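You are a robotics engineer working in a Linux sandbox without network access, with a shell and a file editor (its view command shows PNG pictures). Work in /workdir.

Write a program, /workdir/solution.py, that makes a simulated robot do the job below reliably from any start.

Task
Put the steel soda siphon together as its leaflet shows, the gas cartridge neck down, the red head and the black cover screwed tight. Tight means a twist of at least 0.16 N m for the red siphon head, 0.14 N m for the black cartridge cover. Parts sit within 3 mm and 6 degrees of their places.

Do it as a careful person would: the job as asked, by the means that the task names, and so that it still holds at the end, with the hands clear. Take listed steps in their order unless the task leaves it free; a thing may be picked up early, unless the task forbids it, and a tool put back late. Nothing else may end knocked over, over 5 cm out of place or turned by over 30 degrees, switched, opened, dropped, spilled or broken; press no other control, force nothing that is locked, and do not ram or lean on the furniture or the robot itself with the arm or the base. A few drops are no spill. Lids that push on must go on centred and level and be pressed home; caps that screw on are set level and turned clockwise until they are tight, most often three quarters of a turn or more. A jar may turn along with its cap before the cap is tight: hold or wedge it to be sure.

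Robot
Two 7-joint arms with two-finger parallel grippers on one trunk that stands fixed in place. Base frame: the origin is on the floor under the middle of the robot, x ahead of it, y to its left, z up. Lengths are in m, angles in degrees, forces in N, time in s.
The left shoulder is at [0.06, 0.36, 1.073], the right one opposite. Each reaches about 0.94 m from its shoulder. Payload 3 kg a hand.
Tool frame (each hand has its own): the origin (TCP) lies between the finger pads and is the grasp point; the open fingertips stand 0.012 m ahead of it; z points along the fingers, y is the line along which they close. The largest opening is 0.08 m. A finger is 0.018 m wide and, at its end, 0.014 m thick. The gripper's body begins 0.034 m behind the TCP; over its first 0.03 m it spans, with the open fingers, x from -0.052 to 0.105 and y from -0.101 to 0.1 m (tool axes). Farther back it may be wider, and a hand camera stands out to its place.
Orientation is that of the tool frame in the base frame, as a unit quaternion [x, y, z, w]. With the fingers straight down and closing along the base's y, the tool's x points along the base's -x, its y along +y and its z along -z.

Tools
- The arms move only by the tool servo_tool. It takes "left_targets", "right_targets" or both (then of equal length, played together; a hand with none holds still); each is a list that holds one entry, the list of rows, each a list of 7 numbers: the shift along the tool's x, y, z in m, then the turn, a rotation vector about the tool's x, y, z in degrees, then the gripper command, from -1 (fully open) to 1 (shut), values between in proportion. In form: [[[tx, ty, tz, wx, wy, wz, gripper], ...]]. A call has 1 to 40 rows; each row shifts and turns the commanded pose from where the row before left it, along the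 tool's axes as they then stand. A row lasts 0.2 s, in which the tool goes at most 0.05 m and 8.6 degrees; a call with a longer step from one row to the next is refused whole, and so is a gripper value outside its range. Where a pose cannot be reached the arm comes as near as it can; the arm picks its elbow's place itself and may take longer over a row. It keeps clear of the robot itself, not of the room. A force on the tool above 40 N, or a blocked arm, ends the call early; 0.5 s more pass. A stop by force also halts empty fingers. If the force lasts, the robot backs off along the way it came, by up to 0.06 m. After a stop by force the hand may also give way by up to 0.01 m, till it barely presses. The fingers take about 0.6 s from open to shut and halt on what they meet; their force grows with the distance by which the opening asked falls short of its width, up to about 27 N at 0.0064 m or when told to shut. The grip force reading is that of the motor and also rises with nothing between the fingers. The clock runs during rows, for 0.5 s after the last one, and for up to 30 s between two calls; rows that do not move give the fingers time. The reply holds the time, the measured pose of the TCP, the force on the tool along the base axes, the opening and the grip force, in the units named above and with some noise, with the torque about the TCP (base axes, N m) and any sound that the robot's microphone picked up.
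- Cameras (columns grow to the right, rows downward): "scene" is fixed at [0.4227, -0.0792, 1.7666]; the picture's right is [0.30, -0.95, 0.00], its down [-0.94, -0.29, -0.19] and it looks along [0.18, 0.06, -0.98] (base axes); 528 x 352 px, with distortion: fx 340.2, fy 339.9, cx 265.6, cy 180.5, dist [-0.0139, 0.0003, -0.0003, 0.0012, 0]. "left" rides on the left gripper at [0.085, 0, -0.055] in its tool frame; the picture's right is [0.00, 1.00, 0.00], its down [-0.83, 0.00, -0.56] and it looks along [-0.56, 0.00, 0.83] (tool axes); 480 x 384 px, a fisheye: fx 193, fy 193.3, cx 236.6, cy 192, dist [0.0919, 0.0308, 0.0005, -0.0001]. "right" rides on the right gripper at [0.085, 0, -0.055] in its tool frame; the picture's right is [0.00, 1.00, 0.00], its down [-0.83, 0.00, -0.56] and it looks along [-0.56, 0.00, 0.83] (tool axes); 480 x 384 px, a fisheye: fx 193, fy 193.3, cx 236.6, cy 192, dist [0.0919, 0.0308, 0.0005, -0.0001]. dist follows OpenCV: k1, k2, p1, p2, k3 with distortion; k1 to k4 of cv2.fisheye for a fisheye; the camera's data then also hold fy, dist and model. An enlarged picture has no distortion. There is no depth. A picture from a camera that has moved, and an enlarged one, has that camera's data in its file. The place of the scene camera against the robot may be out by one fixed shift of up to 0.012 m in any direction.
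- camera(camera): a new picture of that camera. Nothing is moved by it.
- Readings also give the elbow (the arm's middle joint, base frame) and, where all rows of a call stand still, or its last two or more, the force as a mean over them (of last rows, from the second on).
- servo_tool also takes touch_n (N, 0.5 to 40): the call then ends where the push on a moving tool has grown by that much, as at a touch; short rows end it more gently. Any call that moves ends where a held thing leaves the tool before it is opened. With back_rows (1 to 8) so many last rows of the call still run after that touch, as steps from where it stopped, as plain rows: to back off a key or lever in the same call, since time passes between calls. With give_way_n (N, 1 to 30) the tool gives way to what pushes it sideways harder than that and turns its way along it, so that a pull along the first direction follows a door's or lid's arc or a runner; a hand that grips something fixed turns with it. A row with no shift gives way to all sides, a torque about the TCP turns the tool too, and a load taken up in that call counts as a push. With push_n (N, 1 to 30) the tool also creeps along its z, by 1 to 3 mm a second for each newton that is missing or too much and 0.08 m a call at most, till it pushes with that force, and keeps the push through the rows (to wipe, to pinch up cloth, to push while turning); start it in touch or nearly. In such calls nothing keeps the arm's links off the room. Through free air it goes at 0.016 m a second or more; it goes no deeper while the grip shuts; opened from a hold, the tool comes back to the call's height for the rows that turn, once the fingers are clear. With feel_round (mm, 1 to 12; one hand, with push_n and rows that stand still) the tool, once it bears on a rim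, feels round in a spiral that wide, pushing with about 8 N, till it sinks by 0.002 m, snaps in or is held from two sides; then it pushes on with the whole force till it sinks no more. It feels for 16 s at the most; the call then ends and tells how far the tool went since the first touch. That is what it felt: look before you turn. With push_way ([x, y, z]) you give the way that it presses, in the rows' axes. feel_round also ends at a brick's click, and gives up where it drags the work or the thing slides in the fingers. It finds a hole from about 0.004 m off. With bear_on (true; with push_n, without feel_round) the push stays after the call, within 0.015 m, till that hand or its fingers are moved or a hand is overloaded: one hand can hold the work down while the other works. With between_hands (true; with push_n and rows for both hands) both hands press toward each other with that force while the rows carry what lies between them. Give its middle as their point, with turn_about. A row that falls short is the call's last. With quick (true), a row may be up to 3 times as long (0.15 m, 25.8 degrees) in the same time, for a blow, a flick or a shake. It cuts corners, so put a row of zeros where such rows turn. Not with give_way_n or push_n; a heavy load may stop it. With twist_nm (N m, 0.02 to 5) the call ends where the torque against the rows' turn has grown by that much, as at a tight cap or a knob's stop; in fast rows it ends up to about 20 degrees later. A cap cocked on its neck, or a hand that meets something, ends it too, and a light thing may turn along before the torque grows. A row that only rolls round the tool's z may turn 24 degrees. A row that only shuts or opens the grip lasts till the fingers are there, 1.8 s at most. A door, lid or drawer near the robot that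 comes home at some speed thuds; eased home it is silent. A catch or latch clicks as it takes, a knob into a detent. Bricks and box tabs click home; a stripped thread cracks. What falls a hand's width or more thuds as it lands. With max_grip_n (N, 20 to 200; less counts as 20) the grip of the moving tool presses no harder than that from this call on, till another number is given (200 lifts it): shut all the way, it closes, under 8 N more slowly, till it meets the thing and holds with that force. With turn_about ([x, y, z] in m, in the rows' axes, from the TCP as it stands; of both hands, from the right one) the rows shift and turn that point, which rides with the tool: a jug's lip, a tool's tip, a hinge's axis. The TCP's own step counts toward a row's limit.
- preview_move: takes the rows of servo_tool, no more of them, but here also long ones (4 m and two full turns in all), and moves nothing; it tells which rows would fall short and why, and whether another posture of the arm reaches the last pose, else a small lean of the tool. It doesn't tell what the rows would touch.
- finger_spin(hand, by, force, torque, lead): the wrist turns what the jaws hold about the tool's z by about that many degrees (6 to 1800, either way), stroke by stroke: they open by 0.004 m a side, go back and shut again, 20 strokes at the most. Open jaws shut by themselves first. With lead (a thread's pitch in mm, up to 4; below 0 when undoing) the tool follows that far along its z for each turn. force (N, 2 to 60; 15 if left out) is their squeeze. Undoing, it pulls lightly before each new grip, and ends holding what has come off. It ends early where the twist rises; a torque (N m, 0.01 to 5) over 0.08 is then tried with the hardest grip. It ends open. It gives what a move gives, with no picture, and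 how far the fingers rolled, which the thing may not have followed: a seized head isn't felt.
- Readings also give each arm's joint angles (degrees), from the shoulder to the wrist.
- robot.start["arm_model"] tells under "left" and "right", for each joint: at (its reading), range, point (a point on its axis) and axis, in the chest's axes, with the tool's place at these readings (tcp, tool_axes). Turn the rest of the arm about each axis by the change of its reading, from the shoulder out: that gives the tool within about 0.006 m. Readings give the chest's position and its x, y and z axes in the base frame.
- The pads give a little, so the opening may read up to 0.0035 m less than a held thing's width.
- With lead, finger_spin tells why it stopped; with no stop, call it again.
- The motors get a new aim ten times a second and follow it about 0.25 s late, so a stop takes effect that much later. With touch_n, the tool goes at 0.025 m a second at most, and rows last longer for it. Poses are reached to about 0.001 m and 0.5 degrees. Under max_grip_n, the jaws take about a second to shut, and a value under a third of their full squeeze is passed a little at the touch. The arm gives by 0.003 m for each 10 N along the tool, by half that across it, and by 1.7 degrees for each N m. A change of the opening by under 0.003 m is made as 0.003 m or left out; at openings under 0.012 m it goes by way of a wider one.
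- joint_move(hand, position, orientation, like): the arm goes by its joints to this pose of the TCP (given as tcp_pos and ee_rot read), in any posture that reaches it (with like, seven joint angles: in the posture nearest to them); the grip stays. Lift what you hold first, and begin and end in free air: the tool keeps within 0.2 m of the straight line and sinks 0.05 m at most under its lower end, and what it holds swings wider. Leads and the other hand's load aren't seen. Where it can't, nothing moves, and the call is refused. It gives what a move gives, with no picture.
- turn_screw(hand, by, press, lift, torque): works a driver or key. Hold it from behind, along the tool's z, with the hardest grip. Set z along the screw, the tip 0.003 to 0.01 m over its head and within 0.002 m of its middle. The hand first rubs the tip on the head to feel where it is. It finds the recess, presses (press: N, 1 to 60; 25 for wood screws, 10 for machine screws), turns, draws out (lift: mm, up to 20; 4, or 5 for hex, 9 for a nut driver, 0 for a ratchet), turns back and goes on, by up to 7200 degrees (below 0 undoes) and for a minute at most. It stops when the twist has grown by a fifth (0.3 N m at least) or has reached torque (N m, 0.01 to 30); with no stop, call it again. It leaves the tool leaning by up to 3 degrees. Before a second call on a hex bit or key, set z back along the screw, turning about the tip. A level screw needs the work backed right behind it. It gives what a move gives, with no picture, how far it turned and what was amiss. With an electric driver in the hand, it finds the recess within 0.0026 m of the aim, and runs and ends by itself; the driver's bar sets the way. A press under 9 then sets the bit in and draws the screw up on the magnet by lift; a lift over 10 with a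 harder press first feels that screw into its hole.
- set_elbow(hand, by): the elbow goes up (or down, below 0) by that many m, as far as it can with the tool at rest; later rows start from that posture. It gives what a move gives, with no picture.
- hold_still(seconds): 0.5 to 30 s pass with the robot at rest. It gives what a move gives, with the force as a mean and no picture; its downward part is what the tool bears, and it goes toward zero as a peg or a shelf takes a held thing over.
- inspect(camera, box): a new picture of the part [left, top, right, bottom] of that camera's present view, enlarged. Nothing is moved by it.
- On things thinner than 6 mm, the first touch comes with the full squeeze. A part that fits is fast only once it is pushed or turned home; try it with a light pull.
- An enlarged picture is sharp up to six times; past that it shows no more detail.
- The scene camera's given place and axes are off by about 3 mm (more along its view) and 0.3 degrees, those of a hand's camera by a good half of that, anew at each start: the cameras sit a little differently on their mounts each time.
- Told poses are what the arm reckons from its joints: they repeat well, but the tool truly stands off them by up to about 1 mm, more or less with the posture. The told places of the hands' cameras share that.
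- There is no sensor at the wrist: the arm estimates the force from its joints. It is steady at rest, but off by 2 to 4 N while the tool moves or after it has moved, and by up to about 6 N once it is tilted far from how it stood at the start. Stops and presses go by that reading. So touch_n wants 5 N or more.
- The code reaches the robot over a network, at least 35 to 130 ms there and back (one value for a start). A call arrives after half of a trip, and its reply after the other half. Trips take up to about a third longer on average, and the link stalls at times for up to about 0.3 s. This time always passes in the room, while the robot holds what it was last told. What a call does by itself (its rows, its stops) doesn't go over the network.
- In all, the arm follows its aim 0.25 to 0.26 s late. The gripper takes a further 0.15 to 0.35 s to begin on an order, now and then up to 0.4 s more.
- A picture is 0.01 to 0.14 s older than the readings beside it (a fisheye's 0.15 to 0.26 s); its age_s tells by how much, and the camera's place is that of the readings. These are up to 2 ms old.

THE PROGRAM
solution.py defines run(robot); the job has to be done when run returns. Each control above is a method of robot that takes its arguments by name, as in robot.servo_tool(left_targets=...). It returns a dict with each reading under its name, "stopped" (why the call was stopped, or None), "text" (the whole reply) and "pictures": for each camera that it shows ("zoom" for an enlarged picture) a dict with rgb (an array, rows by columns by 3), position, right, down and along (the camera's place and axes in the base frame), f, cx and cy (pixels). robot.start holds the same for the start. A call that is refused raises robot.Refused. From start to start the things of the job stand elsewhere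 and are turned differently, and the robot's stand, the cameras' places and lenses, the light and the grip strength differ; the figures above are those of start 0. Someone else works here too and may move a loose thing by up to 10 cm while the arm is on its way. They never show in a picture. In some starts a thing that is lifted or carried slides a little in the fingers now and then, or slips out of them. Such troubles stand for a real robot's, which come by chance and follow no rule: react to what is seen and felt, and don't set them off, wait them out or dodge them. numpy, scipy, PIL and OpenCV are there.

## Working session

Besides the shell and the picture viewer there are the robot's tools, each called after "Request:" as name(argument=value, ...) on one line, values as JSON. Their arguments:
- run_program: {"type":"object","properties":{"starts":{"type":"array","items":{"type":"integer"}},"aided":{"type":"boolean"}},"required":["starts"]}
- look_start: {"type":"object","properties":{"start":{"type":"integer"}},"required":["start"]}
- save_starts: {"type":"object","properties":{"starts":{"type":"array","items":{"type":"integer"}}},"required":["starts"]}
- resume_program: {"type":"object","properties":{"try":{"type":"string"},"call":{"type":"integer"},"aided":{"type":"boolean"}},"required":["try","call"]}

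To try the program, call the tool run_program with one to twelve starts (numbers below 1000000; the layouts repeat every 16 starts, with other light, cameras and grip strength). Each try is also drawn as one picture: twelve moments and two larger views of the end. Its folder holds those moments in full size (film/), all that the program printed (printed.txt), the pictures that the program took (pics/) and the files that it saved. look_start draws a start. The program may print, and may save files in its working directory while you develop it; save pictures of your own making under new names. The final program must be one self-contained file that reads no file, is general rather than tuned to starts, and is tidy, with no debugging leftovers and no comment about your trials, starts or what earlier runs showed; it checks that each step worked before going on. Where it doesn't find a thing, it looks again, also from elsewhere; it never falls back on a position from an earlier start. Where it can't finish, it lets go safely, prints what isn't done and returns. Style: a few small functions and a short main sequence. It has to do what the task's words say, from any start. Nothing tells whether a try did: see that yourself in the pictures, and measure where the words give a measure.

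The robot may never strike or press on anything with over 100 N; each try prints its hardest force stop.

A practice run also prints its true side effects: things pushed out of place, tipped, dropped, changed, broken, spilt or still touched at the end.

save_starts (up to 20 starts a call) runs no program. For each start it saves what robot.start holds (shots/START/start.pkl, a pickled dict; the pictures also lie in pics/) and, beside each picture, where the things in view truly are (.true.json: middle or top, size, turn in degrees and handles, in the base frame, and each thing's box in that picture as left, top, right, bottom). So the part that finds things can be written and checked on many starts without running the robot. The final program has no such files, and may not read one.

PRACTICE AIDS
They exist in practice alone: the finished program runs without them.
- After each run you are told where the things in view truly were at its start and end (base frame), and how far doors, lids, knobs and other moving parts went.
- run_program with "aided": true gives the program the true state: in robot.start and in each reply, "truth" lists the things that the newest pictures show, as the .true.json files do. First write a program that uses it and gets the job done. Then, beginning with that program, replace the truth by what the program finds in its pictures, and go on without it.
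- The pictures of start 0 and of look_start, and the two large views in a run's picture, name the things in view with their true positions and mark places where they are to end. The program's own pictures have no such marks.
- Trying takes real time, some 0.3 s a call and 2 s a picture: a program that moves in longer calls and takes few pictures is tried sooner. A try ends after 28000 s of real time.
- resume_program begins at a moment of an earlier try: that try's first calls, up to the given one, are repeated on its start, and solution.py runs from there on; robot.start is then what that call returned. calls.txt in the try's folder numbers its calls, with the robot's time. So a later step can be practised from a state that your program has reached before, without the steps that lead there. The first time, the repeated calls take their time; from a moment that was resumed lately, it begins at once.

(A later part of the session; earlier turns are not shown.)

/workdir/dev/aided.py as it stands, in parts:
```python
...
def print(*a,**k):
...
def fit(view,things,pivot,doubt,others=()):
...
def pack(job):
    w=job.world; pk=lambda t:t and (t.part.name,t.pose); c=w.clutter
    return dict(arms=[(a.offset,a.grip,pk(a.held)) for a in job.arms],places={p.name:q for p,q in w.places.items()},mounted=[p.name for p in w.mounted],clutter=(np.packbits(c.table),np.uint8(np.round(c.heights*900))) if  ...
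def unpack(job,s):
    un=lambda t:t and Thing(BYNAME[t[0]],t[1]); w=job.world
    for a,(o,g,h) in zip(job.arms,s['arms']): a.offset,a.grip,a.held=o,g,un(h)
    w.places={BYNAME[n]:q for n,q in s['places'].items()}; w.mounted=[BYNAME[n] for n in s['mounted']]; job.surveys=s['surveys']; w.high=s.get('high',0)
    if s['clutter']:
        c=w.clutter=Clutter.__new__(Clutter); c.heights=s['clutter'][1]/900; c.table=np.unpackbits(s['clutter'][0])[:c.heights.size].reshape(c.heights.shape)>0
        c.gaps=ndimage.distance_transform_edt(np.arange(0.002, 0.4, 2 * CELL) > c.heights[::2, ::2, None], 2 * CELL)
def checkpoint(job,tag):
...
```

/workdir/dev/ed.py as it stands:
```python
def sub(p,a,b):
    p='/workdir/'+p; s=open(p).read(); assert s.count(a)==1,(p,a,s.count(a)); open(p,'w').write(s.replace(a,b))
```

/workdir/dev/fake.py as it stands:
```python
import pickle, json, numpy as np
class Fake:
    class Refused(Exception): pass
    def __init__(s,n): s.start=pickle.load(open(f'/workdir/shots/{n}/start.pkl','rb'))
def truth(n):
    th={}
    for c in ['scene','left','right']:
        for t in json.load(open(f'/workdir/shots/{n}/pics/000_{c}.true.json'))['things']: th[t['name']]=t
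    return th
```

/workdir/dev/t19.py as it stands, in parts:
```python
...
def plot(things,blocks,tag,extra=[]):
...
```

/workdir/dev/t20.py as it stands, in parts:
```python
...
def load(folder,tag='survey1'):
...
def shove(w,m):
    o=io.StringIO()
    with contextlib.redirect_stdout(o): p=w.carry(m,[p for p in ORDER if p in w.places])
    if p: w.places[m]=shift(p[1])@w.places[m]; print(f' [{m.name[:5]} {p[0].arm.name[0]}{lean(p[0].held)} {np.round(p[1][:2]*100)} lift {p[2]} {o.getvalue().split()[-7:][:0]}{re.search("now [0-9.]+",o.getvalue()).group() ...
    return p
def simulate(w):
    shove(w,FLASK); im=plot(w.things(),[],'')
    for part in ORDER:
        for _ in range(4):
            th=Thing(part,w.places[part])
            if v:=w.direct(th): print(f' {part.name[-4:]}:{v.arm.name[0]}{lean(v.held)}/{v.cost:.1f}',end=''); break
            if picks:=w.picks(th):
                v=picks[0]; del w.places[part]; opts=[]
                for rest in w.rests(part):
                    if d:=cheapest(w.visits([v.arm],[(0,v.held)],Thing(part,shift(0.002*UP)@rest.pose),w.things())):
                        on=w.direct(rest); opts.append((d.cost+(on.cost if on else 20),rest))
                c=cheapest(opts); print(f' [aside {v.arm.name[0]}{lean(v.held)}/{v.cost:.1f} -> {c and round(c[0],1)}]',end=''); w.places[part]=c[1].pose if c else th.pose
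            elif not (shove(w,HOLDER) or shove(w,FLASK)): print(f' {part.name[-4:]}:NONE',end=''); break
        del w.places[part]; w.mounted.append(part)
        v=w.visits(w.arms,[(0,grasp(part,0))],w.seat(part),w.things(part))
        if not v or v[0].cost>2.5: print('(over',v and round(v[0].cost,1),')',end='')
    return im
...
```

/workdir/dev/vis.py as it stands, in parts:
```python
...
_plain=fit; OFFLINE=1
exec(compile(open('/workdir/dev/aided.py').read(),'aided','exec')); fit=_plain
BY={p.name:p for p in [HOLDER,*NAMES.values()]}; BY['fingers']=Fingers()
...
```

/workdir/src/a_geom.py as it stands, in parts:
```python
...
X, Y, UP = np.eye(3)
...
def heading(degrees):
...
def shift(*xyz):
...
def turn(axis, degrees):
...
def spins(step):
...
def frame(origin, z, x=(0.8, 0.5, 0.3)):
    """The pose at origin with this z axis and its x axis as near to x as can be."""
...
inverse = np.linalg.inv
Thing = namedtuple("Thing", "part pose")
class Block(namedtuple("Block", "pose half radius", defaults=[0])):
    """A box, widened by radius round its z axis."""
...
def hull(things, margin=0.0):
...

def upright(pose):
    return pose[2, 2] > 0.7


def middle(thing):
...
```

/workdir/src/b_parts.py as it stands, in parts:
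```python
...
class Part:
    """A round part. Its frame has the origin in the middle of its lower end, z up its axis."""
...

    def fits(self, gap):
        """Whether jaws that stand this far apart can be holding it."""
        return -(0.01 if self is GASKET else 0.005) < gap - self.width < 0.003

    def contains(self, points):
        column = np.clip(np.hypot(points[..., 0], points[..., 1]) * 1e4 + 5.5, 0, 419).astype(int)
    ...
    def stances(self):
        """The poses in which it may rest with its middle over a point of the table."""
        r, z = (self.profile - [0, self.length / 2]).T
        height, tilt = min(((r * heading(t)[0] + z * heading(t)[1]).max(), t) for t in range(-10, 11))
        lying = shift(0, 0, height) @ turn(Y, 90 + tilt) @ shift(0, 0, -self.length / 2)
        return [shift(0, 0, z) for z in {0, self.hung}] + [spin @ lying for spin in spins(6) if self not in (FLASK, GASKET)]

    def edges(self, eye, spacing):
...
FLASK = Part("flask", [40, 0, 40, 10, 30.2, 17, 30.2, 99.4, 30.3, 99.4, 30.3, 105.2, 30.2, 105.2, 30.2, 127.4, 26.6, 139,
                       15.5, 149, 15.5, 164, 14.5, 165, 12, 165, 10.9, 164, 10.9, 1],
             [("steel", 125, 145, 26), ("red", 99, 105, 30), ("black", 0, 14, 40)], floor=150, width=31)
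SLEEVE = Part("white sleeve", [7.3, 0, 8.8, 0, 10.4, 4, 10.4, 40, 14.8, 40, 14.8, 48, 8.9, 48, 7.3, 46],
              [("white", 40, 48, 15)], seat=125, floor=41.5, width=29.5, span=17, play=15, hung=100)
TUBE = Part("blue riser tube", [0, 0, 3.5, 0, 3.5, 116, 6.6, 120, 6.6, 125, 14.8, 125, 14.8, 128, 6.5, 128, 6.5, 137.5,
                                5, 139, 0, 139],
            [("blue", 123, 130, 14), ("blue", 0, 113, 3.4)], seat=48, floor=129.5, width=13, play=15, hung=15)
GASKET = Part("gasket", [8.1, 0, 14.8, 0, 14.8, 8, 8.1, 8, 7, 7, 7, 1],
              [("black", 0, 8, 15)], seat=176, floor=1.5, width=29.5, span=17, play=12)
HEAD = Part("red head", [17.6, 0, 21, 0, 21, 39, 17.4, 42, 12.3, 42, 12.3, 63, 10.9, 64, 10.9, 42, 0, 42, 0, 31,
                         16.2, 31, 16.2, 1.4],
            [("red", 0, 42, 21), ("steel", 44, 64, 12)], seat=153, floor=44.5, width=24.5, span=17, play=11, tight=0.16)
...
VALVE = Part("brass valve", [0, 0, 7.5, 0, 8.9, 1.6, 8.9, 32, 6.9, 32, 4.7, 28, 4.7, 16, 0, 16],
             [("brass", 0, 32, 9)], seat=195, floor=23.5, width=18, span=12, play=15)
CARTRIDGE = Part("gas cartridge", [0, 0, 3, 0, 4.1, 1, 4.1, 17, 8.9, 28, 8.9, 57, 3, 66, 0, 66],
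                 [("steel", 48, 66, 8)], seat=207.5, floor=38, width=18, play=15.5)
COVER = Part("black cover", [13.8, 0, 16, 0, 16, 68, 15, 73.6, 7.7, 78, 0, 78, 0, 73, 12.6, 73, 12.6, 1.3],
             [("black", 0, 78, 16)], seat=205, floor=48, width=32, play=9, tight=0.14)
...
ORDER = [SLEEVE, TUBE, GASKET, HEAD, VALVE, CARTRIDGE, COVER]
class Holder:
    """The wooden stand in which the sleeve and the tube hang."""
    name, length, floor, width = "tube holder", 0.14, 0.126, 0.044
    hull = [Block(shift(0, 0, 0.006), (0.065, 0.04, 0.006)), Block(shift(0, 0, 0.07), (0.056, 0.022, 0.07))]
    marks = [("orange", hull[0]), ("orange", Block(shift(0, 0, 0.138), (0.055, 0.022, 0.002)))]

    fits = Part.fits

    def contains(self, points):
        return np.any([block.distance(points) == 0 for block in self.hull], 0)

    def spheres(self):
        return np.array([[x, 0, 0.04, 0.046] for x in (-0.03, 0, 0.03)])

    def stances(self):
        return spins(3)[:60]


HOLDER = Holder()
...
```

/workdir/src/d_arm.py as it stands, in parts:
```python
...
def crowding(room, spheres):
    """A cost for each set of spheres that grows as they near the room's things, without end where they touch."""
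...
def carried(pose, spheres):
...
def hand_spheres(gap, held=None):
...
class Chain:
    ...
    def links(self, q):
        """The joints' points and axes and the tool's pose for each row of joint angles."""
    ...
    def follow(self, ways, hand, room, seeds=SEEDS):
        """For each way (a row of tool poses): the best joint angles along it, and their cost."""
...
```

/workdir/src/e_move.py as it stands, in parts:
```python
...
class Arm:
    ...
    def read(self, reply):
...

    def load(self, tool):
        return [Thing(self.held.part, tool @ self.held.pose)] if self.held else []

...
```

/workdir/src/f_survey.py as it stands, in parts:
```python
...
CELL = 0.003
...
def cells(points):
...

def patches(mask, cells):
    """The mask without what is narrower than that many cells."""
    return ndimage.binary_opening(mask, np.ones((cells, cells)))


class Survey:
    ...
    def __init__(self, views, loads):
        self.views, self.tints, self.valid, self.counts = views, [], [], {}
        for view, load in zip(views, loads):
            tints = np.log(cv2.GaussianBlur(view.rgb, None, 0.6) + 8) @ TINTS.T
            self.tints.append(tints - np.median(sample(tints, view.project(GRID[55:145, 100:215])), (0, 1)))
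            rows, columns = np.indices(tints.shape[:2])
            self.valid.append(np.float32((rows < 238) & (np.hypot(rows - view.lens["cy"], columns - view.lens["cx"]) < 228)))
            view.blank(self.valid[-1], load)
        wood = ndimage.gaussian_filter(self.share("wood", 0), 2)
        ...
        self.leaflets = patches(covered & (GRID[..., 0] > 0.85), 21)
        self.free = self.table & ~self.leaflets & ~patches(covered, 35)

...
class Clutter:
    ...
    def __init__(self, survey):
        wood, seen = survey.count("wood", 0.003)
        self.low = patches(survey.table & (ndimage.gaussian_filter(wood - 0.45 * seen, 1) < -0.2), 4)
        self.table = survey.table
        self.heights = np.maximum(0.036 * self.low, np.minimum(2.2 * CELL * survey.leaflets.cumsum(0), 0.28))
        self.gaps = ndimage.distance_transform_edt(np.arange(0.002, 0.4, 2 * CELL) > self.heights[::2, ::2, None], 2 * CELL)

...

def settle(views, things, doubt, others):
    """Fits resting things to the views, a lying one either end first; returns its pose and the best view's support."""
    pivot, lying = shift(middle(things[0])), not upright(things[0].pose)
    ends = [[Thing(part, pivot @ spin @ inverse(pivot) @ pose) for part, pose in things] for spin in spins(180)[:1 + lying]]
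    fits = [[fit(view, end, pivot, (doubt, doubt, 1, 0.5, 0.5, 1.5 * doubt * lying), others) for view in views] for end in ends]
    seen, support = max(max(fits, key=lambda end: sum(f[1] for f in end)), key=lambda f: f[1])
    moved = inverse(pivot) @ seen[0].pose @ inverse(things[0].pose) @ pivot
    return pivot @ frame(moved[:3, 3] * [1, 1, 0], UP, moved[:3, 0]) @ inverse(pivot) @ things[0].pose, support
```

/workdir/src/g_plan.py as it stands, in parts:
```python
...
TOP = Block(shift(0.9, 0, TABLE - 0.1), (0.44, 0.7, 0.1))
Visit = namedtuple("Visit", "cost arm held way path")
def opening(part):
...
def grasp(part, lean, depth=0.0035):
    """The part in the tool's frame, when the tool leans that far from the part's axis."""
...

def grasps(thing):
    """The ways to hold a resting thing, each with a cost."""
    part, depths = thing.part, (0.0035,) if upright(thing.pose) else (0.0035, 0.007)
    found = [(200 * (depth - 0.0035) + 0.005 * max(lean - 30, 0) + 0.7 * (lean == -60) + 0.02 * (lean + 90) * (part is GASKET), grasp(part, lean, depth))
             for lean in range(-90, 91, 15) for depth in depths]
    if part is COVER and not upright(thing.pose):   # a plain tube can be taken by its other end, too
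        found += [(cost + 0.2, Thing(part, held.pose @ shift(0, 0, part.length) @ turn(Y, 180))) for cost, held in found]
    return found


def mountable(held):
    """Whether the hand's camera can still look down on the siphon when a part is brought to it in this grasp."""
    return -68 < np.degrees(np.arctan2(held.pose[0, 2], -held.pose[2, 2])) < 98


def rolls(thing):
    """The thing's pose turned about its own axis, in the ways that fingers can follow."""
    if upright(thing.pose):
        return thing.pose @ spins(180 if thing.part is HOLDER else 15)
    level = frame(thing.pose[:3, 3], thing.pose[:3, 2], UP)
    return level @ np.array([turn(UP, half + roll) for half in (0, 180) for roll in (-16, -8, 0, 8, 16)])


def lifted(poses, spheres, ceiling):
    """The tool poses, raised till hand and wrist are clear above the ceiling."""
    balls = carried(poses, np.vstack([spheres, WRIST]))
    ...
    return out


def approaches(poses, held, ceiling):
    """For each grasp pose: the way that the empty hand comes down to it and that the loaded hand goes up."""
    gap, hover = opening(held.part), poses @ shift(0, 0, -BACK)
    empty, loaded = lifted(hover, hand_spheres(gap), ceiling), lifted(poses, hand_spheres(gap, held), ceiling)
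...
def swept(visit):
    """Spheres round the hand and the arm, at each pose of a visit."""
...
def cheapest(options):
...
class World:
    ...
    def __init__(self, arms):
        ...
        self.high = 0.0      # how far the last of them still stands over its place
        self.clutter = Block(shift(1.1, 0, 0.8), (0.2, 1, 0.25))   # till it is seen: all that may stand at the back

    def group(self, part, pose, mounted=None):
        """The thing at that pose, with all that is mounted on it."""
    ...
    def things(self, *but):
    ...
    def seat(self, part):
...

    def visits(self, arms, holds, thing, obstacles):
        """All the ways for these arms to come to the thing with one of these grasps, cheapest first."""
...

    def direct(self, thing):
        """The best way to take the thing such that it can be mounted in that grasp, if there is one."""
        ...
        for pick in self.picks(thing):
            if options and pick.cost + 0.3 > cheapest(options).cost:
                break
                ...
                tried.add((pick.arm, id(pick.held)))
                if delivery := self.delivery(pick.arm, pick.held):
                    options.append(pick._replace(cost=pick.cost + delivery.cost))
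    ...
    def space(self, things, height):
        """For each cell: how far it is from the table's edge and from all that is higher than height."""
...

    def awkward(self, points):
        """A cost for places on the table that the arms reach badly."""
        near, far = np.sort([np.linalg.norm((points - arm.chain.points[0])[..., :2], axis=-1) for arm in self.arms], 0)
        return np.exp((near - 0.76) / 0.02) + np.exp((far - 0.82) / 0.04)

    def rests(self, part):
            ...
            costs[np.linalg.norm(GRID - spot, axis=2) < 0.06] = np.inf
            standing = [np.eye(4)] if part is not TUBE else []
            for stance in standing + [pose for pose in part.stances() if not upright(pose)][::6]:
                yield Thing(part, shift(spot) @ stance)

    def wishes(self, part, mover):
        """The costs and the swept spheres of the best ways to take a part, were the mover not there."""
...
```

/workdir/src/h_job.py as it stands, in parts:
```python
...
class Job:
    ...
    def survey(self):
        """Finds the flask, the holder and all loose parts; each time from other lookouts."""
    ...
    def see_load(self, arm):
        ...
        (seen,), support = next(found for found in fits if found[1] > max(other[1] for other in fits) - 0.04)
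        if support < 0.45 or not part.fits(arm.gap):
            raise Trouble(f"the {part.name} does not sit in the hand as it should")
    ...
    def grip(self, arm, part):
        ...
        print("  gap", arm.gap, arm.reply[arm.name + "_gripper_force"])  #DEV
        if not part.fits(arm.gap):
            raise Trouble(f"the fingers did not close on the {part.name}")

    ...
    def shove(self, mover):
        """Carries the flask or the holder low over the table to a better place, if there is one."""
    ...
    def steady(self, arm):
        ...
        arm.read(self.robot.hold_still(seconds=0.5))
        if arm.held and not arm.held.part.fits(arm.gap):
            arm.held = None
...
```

View /workdir/dev/a.png

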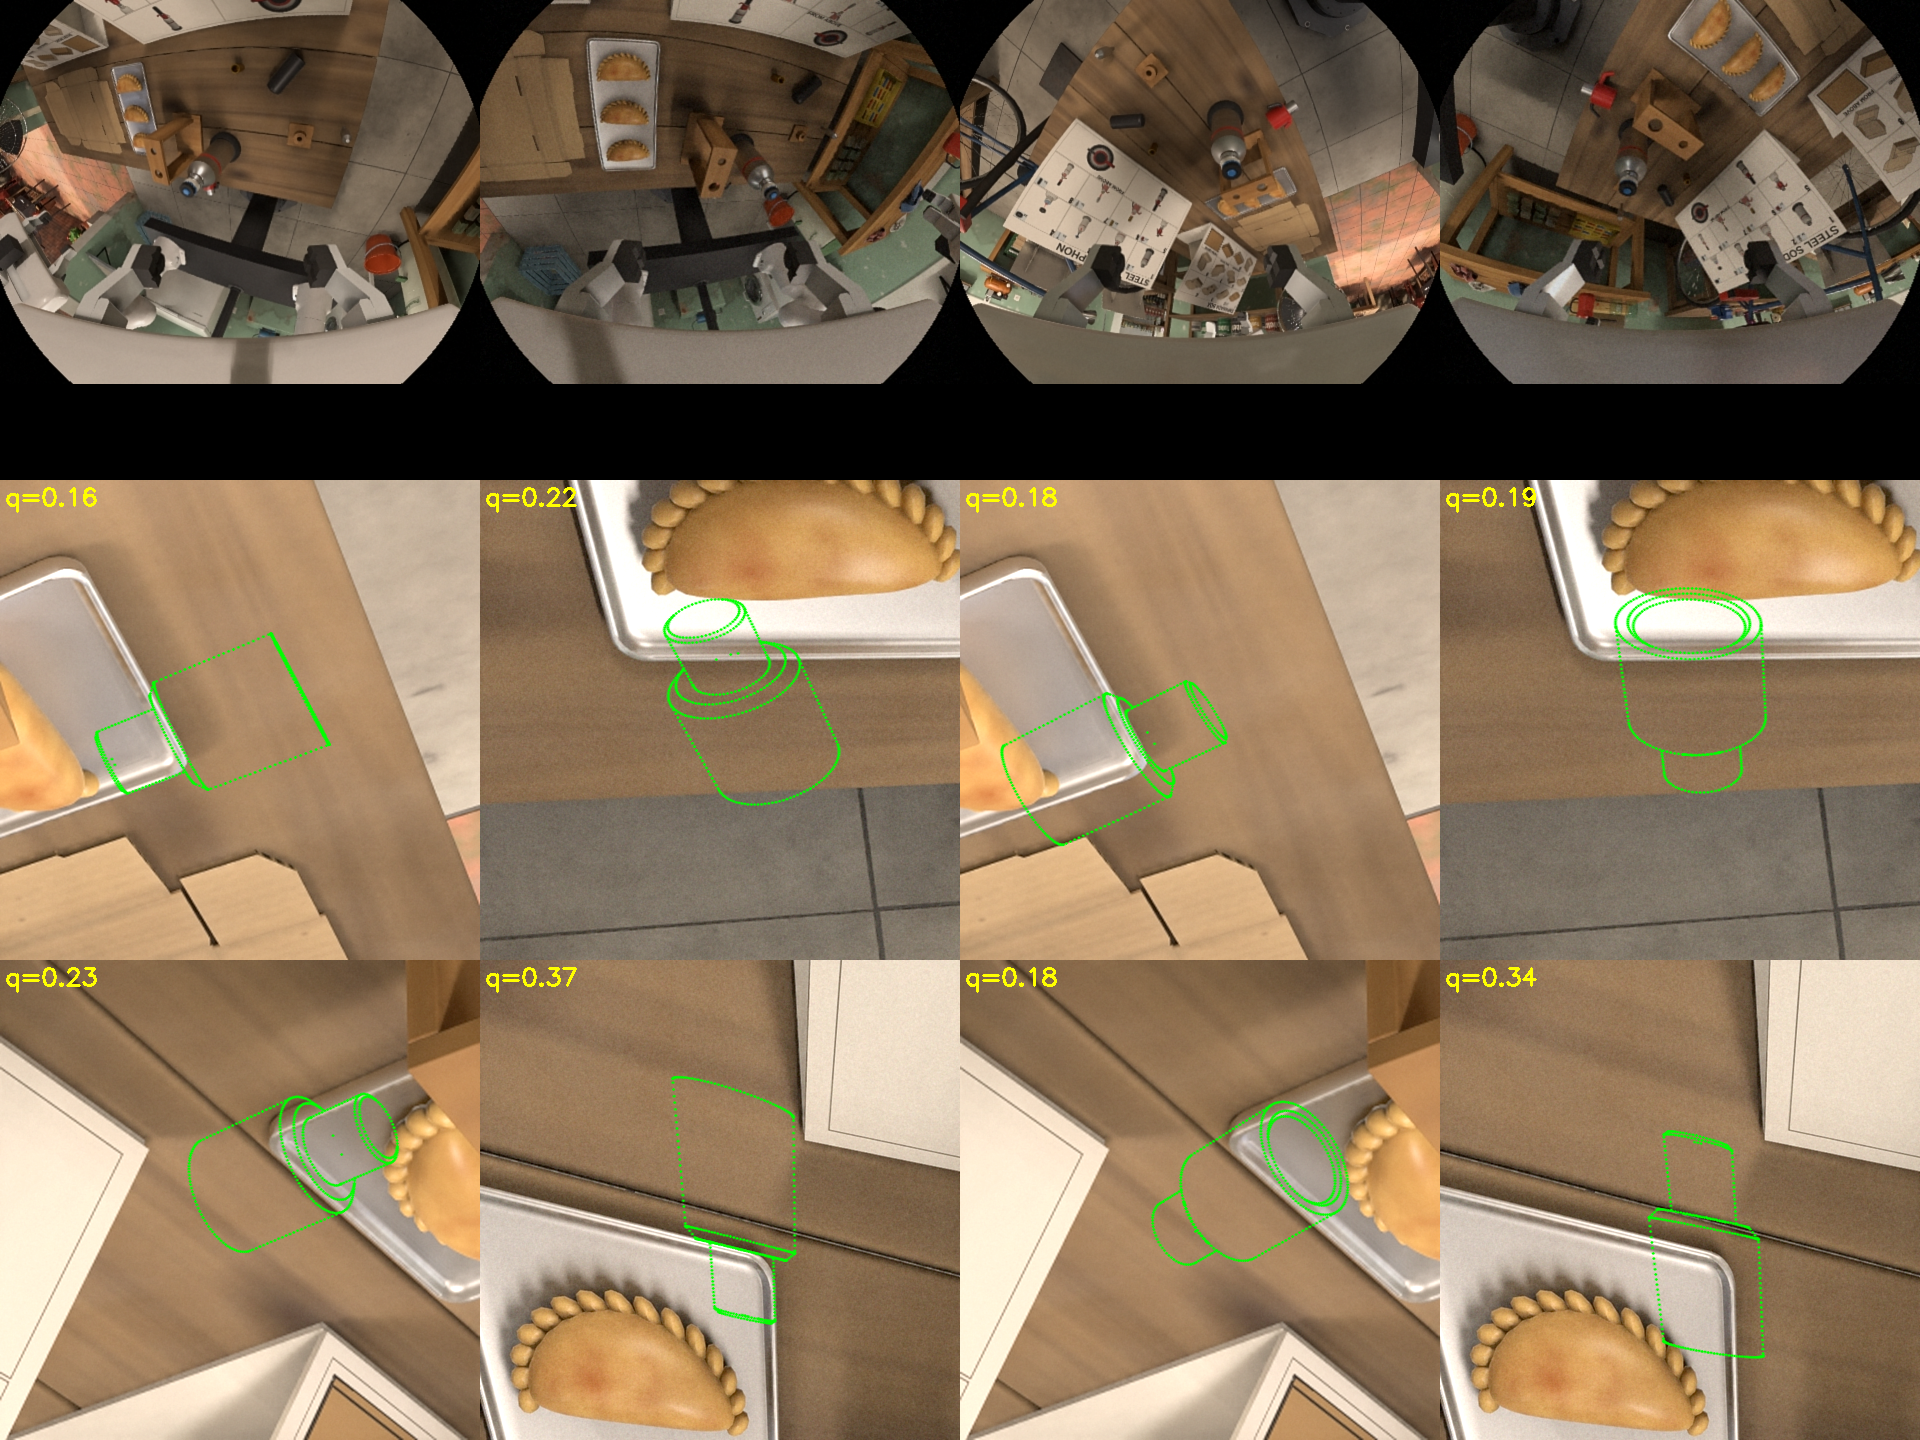

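```bash
cd /workdir/dev; cat t19.py; cat > t28.py <<'P'
from t20 import *
job,s=load('/workdir/runs/042_start49'); w=job.world
print(job.arms[0].chain.low,job.arms[0].chain.high)
cv2.imwrite('/workdir/dev/a.png',plot(w.things(),[],'')[...,::-1])
for part,z in ((COVER,0.0),(CARTRIDGE,0.016)):
  c=middle(Thing(part,w.places[part]))+z*UP; print(part.name,c)
  for arm in job.arms:
    print(arm.name,'rows tilt, cols azimuth of pointing; count of rolls (of 24) reachable | without table/clutter collision')
    for tilt in (0,15,30,45,60,75):
        row=[]
        for az in range(-90,91,15):
            z_=-UP*np.cos(np.radians(tilt))+heading(az)*np.sin(np.radians(tilt))
            poses=frame(c,z_)@spins(15)
            a=arm.chain.follow(poses[:,None],hand_spheres(0.05),[Block(shift(5,5,5),(.1,.1,.1))])[1]
            b=arm.chain.follow(poses[:,None],hand_spheres(0.05),[TOP,w.clutter])[1]
            row.append(f'{(a<np.inf).sum():2d}|{(b<np.inf).sum():<2d}')
        if any(r!=' 0|0 ' for r in row): print(f'{tilt:3d}',*row)
P
python3 t28.py
```

```text
from vis import *
from fake import Fake,truth
def plot(things,blocks,tag,extra=[]):
    im=np.full((400,400,3),255,np.uint8); px=lambda P:np.int32(np.stack([(0.4-P[:,1])*520,(1.1-P[:,0])*520],1))
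    for b in blocks: cv2.polylines(im,[cv2.convexHull(px(b.corners()))],True,(150,100,0))
    col={FLASK:(90,90,90),SLEEVE:(200,200,200),TUBE:(0,0,255),GASKET:(0,0,0),HEAD:(255,0,0),VALVE:(200,160,0),CARTRIDGE:(0,200,200),COVER:(0,120,0)}
    for t in things:
        for b in hull([t]): cv2.fillConvexPoly(im,cv2.convexHull(px(b.corners())),col.get(t.part,(200,140,60)))
        cv2.circle(im,tuple(map(int,px(apply(t.pose,np.array([[0,0,t.part.length]])))[0])),3,(255,0,255),-1)
    cv2.putText(im,str(tag),(5,20),0,0.7,(0,0,0),2); return im
if __name__=='__main__':
    ims=[]
    for n in range(16):
        job=Job(Fake(n)); true_world(job,truth(n)); ims.append(plot(job.things(),job.fixtures[1:],n))
    mont(ims,cols=4,size=400)
[-164.  -99. -164.    6. -164.  -33. -209.] [164.  99. 164. 174. 164. 179. 119.]
black cover [0.88 0.05 0.76]
left rows tilt, cols azimuth of pointing; count of rolls (of 24) reachable | without table/clutter collision
 30  0|0   0|0   0|0   0|0  21|2  22|2   0|0   0|0   0|0   0|0   0|0   0|0   0|0 
 45  0|0   0|0   0|0  24|0  24|1  24|1  24|1  22|1   0|0   0|0   0|0   0|0   0|0 
 60  0|0   0|0  22|0  22|0  21|0  21|0  22|0  22|0   0|0   0|0   0|0   0|0   0|0 
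 75  0|0   0|0  21|0  22|0  22|0  10|0  22|0  21|0   0|0   0|0   0|0   0|0   0|0 
right rows tilt, cols azimuth of pointing; count of rolls (of 24) reachable | without table/clutter collision
gas cartridge [0.89 0.18 0.79]
left rows tilt, cols azimuth of pointing; count of rolls (of 24) reachable | without table/clutter collision
 15  0|0   0|0   0|0   0|0  22|16 22|16 23|23 22|22  0|0   0|0   0|0   0|0   0|0 
 30  0|0   0|0  23|11 24|18 24|18 24|18 24|18 24|16 23|17 23|23  0|0   0|0   0|0 
 45  0|0  21|2  23|5  24|13 24|18 24|18 24|18 24|18 24|18 23|18  0|0   0|0   0|0 
 60  0|0  22|0  24|0  24|2  24|5  24|6  24|6  24|5  24|4  22|4   0|0   0|0   0|0 
 75  0|0   0|0  22|0  22|0  24|2   0|0  24|3  22|3  21|3  22|3   0|0   0|0   0|0 
right rows tilt, cols azimuth of pointing; count of rolls (of 24) reachable | without table/clutter collision
```

```bash
cd /workdir && cp -r src src_old2 && python3 - <<'P'
import sys; sys.path.insert(0,'dev')
from ed import sub
# parts
sub('src/a_geom.py','''def upright(pose):
    return pose[2, 2] > 0.7
''','''def lying(pose):
    return abs(pose[2, 2]) < 0.7
''')
sub('src/b_parts.py','''    def fits(self, gap):
        """Whether jaws that stand this far apart can be holding it."""
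        return -(0.01 if self is GASKET else 0.005) < gap - self.width < 0.003

''','')
sub('src/b_parts.py','''    fits = Part.fits

''','')
sub('src/b_parts.py','''        lying = shift(0, 0, height) @ turn(Y, 90 + tilt) @ shift(0, 0, -self.length / 2)
        return [shift(0, 0, z) for z in {0, self.hung}] + [spin @ lying for spin in spins(6) if self not in (FLASK, GASKET)]
''','''        fallen = shift(0, 0, height) @ turn(Y, 90 + tilt) @ shift(0, 0, -self.length / 2)
        return ([shift(0, 0, z) for z in {0, self.hung}] + [shift(0, 0, self.length) @ turn(Y, 180)] * (self is SLEEVE)
                + [spin @ fallen for spin in spins(6) if self not in (FLASK, GASKET)])
''')
sub('src/e_move.py','''    def load(self, tool):''','''    def holds(self, part):
        return 0.6 * part.width < self.gap < part.width + 0.003

    def load(self, tool):''')
sub('src/h_job.py','if not part.fits(arm.gap):\n','if not arm.holds(part):\n')
sub('src/h_job.py','or not part.fits(arm.gap):','or not arm.holds(part):')
sub('src/h_job.py','not arm.held.part.fits(arm.gap)','not arm.holds(arm.held.part)')
# survey
sub('src/f_survey.py','self.free = self.table & ~self.leaflets','self.free = ndimage.binary_dilation(self.table, iterations=10) & ~self.leaflets')
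sub('src/f_survey.py','''        self.table = survey.table
''','''        self.table, self.inland = survey.table, ndimage.distance_transform_edt(survey.table, CELL)
''')
s=open('src/f_survey.py').read(); a=s.index('def settle(')
s=s[:a]+'''def settle(views, things, doubt, others):
    """Fits resting things to the views, either end first; returns the first one's pose and the best view's support."""
    (part, pose), pivot = things[0], shift(middle(things[0]))
    flips = [turn(UP, 180)] if lying(pose) else [turn(X, 180)] if part in (VALVE, COVER) else []
    ends = [[Thing(t.part, pivot @ flip @ inverse(pivot) @ t.pose) for t in things] for flip in [np.eye(4), *flips]]
    doubts = (doubt, doubt, 1, 0.5, 0.5, 1.5 * doubt * lying(pose))
    end, fits = max(((end, [fit(view, end, pivot, doubts, others) for view in views]) for end in ends),
                    key=lambda option: sum(support for seen, support in option[1]))
    seen, support = max(fits, key=lambda found: found[1])
    moved = inverse(pivot) @ seen[0].pose @ inverse(end[0].pose) @ pivot
    return pivot @ frame(moved[:3, 3] * [1, 1, 0], UP, moved[:3, 0]) @ inverse(pivot) @ end[0].pose, support
'''
open('src/f_survey.py','w').write(s)
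# planning
s=open('src/g_plan.py').read(); a=s.index('def grasps('); b=s.index('def lifted(')
s=s[:a]+'''def grasps(thing):
    """The ways to hold a resting thing, each with a cost."""
    part, depths = thing.part, (0.0035, 0.007) if lying(thing.pose) else (0.0035,)
    found = [(200 * (depth - 0.0035) + 0.005 * max(lean - 30, 0) + 0.02 * (lean + 90) * (part is GASKET), grasp(part, lean, depth))
             for lean in range(-90, 91, 15) for depth in depths]
    other_end = [(cost + 0.2, Thing(part, held.pose @ shift(0, 0, part.length + 0.005 * (part is SLEEVE)) @ turn(Y, 180)))
                 for cost, held in found]
    return other_end if thing.pose[2, 2] < -0.7 else found + other_end * (part is COVER and lying(thing.pose))


def mountable(held):
    """Whether the camera sees both the part's slant and the siphon when the part is brought to it in this grasp."""
    lean = np.degrees(np.arctan2(-held.pose[0, 2], -held.pose[2, 2]))
    return -98 < lean < 68 and abs(lean + 58) > 8


def rolls(thing):
    """The thing's pose turned about its own axis, in the ways that fingers can follow."""
    if not lying(thing.pose):
        return thing.pose @ spins(180 if thing.part is HOLDER else 15)
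    level = frame(thing.pose[:3, 3], thing.pose[:3, 2], UP)
    return level @ np.array([turn(UP, half + roll) for half in (0, 180) for roll in (-16, -8, 0, 8, 16)])


'''+s[b:]
a=s.index('    def visits('); b=s.index('    def direct(')
s=s[:a]+'''    def visits(self, arms, holds, thing, obstacles, skew=0):
        """All the ways for these arms to come to the thing with one of these grasps, cheapest first."""
        poses, ceiling, found = rolls(thing), self.ceiling(), []
        ways = np.vstack([approaches(poses @ inverse(held.pose), skew, held, ceiling) for cost, held in holds])
        for arm in arms:
            paths, costs = arm.chain.follow(ways, hand_spheres(opening(thing.part)), self.room(arm, obstacles))
            costs += np.repeat([cost for cost, held in holds], len(poses)) + 0.6 * (1 + ways[:, 3, 2, 2])
            costs += self.whim * self.chance.random(len(costs))
            found += [Visit(costs[k], arm, holds[k // len(poses)][1], ways[k], paths[k]) for k in np.flatnonzero(costs < np.inf)]
        return sorted(found, key=lambda visit: visit.cost)

    def picks(self, thing, obstacles=None):
        """The ways to take a thing. Where need be, the jaws come askew to a lying one and turn it as they shut."""
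        obstacles = self.things(thing.part) if obstacles is None else obstacles
        for skew in (0, 12, -12, 24, -24)[:5 if lying(thing.pose) else 1]:
            if found := self.visits(self.arms, grasps(thing), thing, obstacles, skew):
                break
        return found

    def delivery(self, arm, held, start):
        """The best way to bring a held part from the posture start to its place on the siphon, if there is one."""
        def carrying(visit):
            passed = arm.chain.links(np.linspace(start, visit.path[-1], 9))[2][:, :3, 3]
            return np.abs(visit.path[-1] - start).max() / 200 + 1.5 * self.exposed(passed).mean()

        goal = Thing(held.part, shift(0.003 * UP) @ self.seat(held.part).pose)
        return cheapest(visit._replace(cost=visit.cost + carrying(visit))
                        for visit in self.visits([arm], [(0, held)], goal, self.things(held.part)))

'''+s[b:]
open('src/g_plan.py','w').write(s)
sub('src/g_plan.py','''def approaches(poses, held, ceiling):
    """For each grasp pose: the way that the empty hand comes down to it and that the loaded hand goes up."""
''','''def approaches(poses, skew, held, ceiling):
    """For each grasp pose: the way that the empty hand comes down to it and that the loaded hand goes up."""
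    poses[:, :3, :3] = turn(UP, skew)[:3, :3] @ poses[:, :3, :3]
''')
sub('src/g_plan.py','self.delivery(pick.arm, pick.held):','self.delivery(pick.arm, pick.held, pick.path[-1]):')
sub('src/g_plan.py','if options and pick.cost + 0.3 > cheapest','if options and pick.cost + 0.6 > cheapest')
sub('src/g_plan.py','''        self.clutter = Block''','''        self.borrowed = np.zeros(3)   # how far the holder has been moved out of the way
        self.chance, self.whim = np.random.default_rng(0), 0.0   # after a mishap, plans vary by this much cost
        self.clutter = Block''')
sub('src/g_plan.py','''    def awkward(self, points):
        """A cost for places on the table that the arms reach badly."""
        near, far = np.sort([np.linalg.norm((points - arm.chain.points[0])[..., :2], axis=-1) for arm in self.arms], 0)
        return np.exp((near - 0.76) / 0.02) + np.exp((far - 0.82) / 0.04)
''','''    def exposed(self, points):
        """A cost for places near the table's edge or beyond it."""
        return np.exp(-lookup(self.clutter.inland, points) / 0.06)

    def awkward(self, points):
        """A cost for places on the table that the arms reach badly or that lie near its edge."""
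        near, far = np.sort([np.linalg.norm((points - arm.chain.points[0])[..., :2], axis=-1) for arm in self.arms], 0)
        return np.exp((near - 0.76) / 0.02) + np.exp((far - 0.82) / 0.04) + 2 * self.exposed(points)
''')
sub('src/f_survey.py','''def patches(mask, cells):''','''def lookup(field, points):
    return ndimage.map_coordinates(field, cells(points).reshape(-1, 2).T, order=1, mode="nearest").reshape(points.shape[:-1])


def patches(mask, cells):''')
sub('src/g_plan.py','''            standing = [np.eye(4)] if part is not TUBE else []
            for stance in standing + [pose for pose in part.stances() if not upright(pose)][::6]:''','''            standing = [np.eye(4)] if part not in (TUBE, CARTRIDGE) else []
            for stance in standing + list(filter(lying, part.stances()))[::6]:''')
s=open('src/g_plan.py').read(); a=s.index('    def wishes(')
s=s[:a]+'''    def wishes(self, part, mover, count):
        """The costs and the swept spheres of the best ways to take a part, were the mover not there."""
        index = ORDER.index(part)
        later = [Thing(p, self.places[p]) for p in ORDER[index + 1:] if p in self.places]
        picks = self.picks(Thing(part, self.places[part]), later)
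        if picks:
            other = FLASK if mover is HOLDER else HOLDER
            spheres = np.array([swept(pick) for pick in picks])
            costs = np.minimum(crowding(hull(self.group(other, self.places[other], ORDER[:index]), 0.004), spheres).max(1), 4)
            costs += [pick.cost + 1.5 * (not mountable(pick.held)) for pick in picks]
            best = costs.argsort()[:count]
            yield ORDER[:index], costs[best], spheres[best, 1:5]

    def lifts(self, mover, steps):
        """For each step: how high the mover has to be lifted on its straight way, or 0 where it cannot go."""
        discs = carried(self.places[mover], mover.spheres())
        others = self.things(mover, *(self.mounted if mover is FLASK else []))
        if mover is FLASK:
            others.append(Thing(HOLDER, shift(-self.borrowed) @ self.places[HOLDER]))
        lines = discs[:, :3] + np.linspace(0, steps, 25)[..., None, :]
        gaps = [(lookup(self.space(others, height), lines) - discs[:, 3]).min(-1) for height in (0, 0.044)]
        low, high = [gap.min(0) > np.minimum(gap[0] - 0.002, 0.008) for gap in gaps]
        return np.where(low, 0.012, 0.054) * high * (gaps[0][-1] > (0.015 if mover is FLASK else 0.002))

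    def shoves(self, mover):
        """Better places for the flask or the holder, with room to take the loose parts: (step, lift), best first."""
        parts = [part for part in ORDER if part in self.places][:1 if mover is HOLDER else None]
        wishes = [wish for part in parts for wish in self.wishes(part, mover, 150 if part is parts[0] else 40)]

        def hindrance(step):
            pose = shift(step) @ self.places[mover]
            gaps = [costs + crowding(hull(self.group(mover, pose, mounted), 0.006), spheres).max(1) for mounted, costs, spheres in wishes]
            return sum(min(gap.min(), 12) for gap in gaps) + self.awkward(pose[:3, 3]) / (1 if mover is FLASK else 4)

        ticks = np.arange(-0.4, 0.41, 0.02)
        steps = np.array([(x, y, 0) for x in ticks for y in ticks if 0.01 < np.hypot(x, y) < (0.4 if mover is FLASK else 0.2)])
        now, toil = hindrance(np.zeros(3)), 1.5 if mover is FLASK else 15
        found = [(hindrance(step) + 1 + toil * np.linalg.norm(step) + 2 * (lift > 0.02), step, lift)
                 for step, lift in zip(steps, self.lifts(mover, steps)) if lift]
        print("  shoves", mover.name, "now", round(now, 1), "best", cheapest(found), len(found))  #DEV
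        return [(step, lift) for cost, step, lift in sorted(found, key=lambda option: option[0]) if cost < now]

    def carry(self, mover, shoves):
        """The visit, the step and the lift for the first of these shoves that an arm can do, if there is one."""
        handle = self.seat(HEAD) if mover is FLASK and HEAD in self.mounted else Thing(mover, self.places[mover])
        picks = self.picks(handle)[:24] if shoves else []
        for (step, lift), pick in itertools.product(shoves[:12], picks):
            way = np.array([shift(share * step + lift * UP) @ pick.way[3] for share in np.linspace(0, 1, 6)]
                           + [shift(step) @ pose for pose in pick.way[3::-1]])
            room = self.room(pick.arm, self.things(mover, *(self.mounted if mover is FLASK else [])))
            if pick.arm.chain.follow(way[None], hand_spheres(opening(handle.part)), room, pick.path[3:4])[1][0] < pick.cost + 2:
                return pick, step, lift
'''
open('src/g_plan.py','w').write(s)
sub('dev/aided.py',"        c.gaps=ndimage","        c.inland=ndimage.distance_transform_edt(c.table,CELL); c.gaps=ndimage")
sub('dev/aided.py',"high=w.high)","high=w.high,borrowed=w.borrowed)")
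sub('dev/aided.py',"w.high=s.get('high',0)","w.high=s.get('high',0); w.borrowed=s.get('borrowed',np.zeros(3))")
sub('dev/t20.py',"p=w.carry(m,[p for p in ORDER if p in w.places])","p=w.carry(m,w.shoves(m))")
sub('dev/t20.py',"    if p: w.places[m]=","    if p and m is HOLDER: w.borrowed=w.borrowed+p[1]\n    if p: w.places[m]=")
sub('dev/t20.py',"(shove(w,HOLDER) or shove(w,FLASK))","(shove(w,FLASK) or shove(w,HOLDER))")
sub('dev/t20.py',"        v=w.visits(w.arms,[(0,grasp","""        if np.linalg.norm(w.borrowed)>0.035:
            p=w.carry(HOLDER,[(-w.borrowed,w.lifts(HOLDER,-w.borrowed[None])[0] or 0.054)]); print(' [back',p and p[2],']',end='')
            if p: w.places[HOLDER]=shift(p[1])@w.places[HOLDER]; w.borrowed=w.borrowed*0
        v=w.visits(w.arms,[(0,grasp""")
P
grep -n "upright" src/*.py dev/t20.py; cd dev; (OMP_NUM_THREADS=1 python3 t20.py 49 34 53 55 > /tmp/o1 2>&1 &) ; OMP_NUM_THREADS=1 timeout 560 python3 t20.py 52 57 64 51 > /tmp/o2 2>&1; sleep 20; cat /tmp/o1 /tmp/o2
```

```text
49 1:Traceback (most recent call last):
  File "/workdir/dev/t20.py", line 42, in <module>
    print(a,int(a)%16,end=':'); im=simulate(w); print('',round(time.time()-t),'s',flush=True); cv2.imwrite(f'/tmp/plan{int(a)%16}.png',im[...,::-1])
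                                   ~~~~~~~~^^^
  File "/workdir/dev/t20.py", line 18, in simulate
    shove(w,FLASK); im=plot(w.things(),[],'')
    ~~~~~^^^^^^^^^
  File "/workdir/dev/t20.py", line 13, in shove
    with contextlib.redirect_stdout(o): p=w.carry(m,w.shoves(m))
                                                    ~~~~~~~~^^^
  File "/workdir/src/g_plan.py", line 201, in shoves
    wishes = [wish for part in parts for wish in self.wishes(part, mover, 150 if part is parts[0] else 40)]
                                                 ~~~~~~~~~~~^^^^^^^^^^^^^^^^^^^^^^^^^^^^^^^^^^^^^^^^^^^^^^
  File "/workdir/src/g_plan.py", line 178, in wishes
    picks = self.picks(Thing(part, self.places[part]), later)
  File "/workdir/src/g_plan.py", line 119, in picks
    if found := self.visits(self.arms, grasps(thing), thing, obstacles, skew):
                                       ~~~~~~^^^^^^^
  File "/workdir/src/g_plan.py", line 28, in grasps
    return other_end if thing.pose[2, 2] < -0.7 else found + other_end * (part is COVER and lying(thing.pose))
                                                             ~~~~~~~~~~^~~~~~~~~~~~~~~~~~~~~~~~~~~~~~~~~~~~~~~
TypeError: can't multiply sequence by non-int of type 'numpy.bool'
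52 4:Traceback (most recent call last):
  File "/workdir/dev/t20.py", line 42, in <module>
    print(a,int(a)%16,end=':'); im=simulate(w); print('',round(time.time()-t),'s',flush=True); cv2.imwrite(f'/tmp/plan{int(a)%16}.png',im[...,::-1])
                                   ~~~~~~~~^^^
  File "/workdir/dev/t20.py", line 18, in simulate
    shove(w,FLASK); im=plot(w.things(),[],'')
    ~~~~~^^^^^^^^^
  File "/workdir/dev/t20.py", line 13, in shove
    with contextlib.redirect_stdout(o): p=w.carry(m,w.shoves(m))
                                                    ~~~~~~~~^^^
  File "/workdir/src/g_plan.py", line 201, in shoves
    wishes = [wish for part in parts for wish in self.wishes(part, mover, 150 if part is parts[0] else 40)]
                                                 ~~~~~~~~~~~^^^^^^^^^^^^^^^^^^^^^^^^^^^^^^^^^^^^^^^^^^^^^^
  File "/workdir/src/g_plan.py", line 178, in wishes
    picks = self.picks(Thing(part, self.places[part]), later)
  File "/workdir/src/g_plan.py", line 119, in picks
    if found := self.visits(self.arms, grasps(thing), thing, obstacles, skew):
                                       ~~~~~~^^^^^^^
  File "/workdir/src/g_plan.py", line 28, in grasps
    return other_end if thing.pose[2, 2] < -0.7 else found + other_end * (part is COVER and lying(thing.pose))
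                                                             ~~~~~~~~~~^~~~~~~~~~~~~~~~~~~~~~~~~~~~~~~~~~~~~~~
TypeError: can't multiply sequence by non-int of type 'numpy.bool'
```

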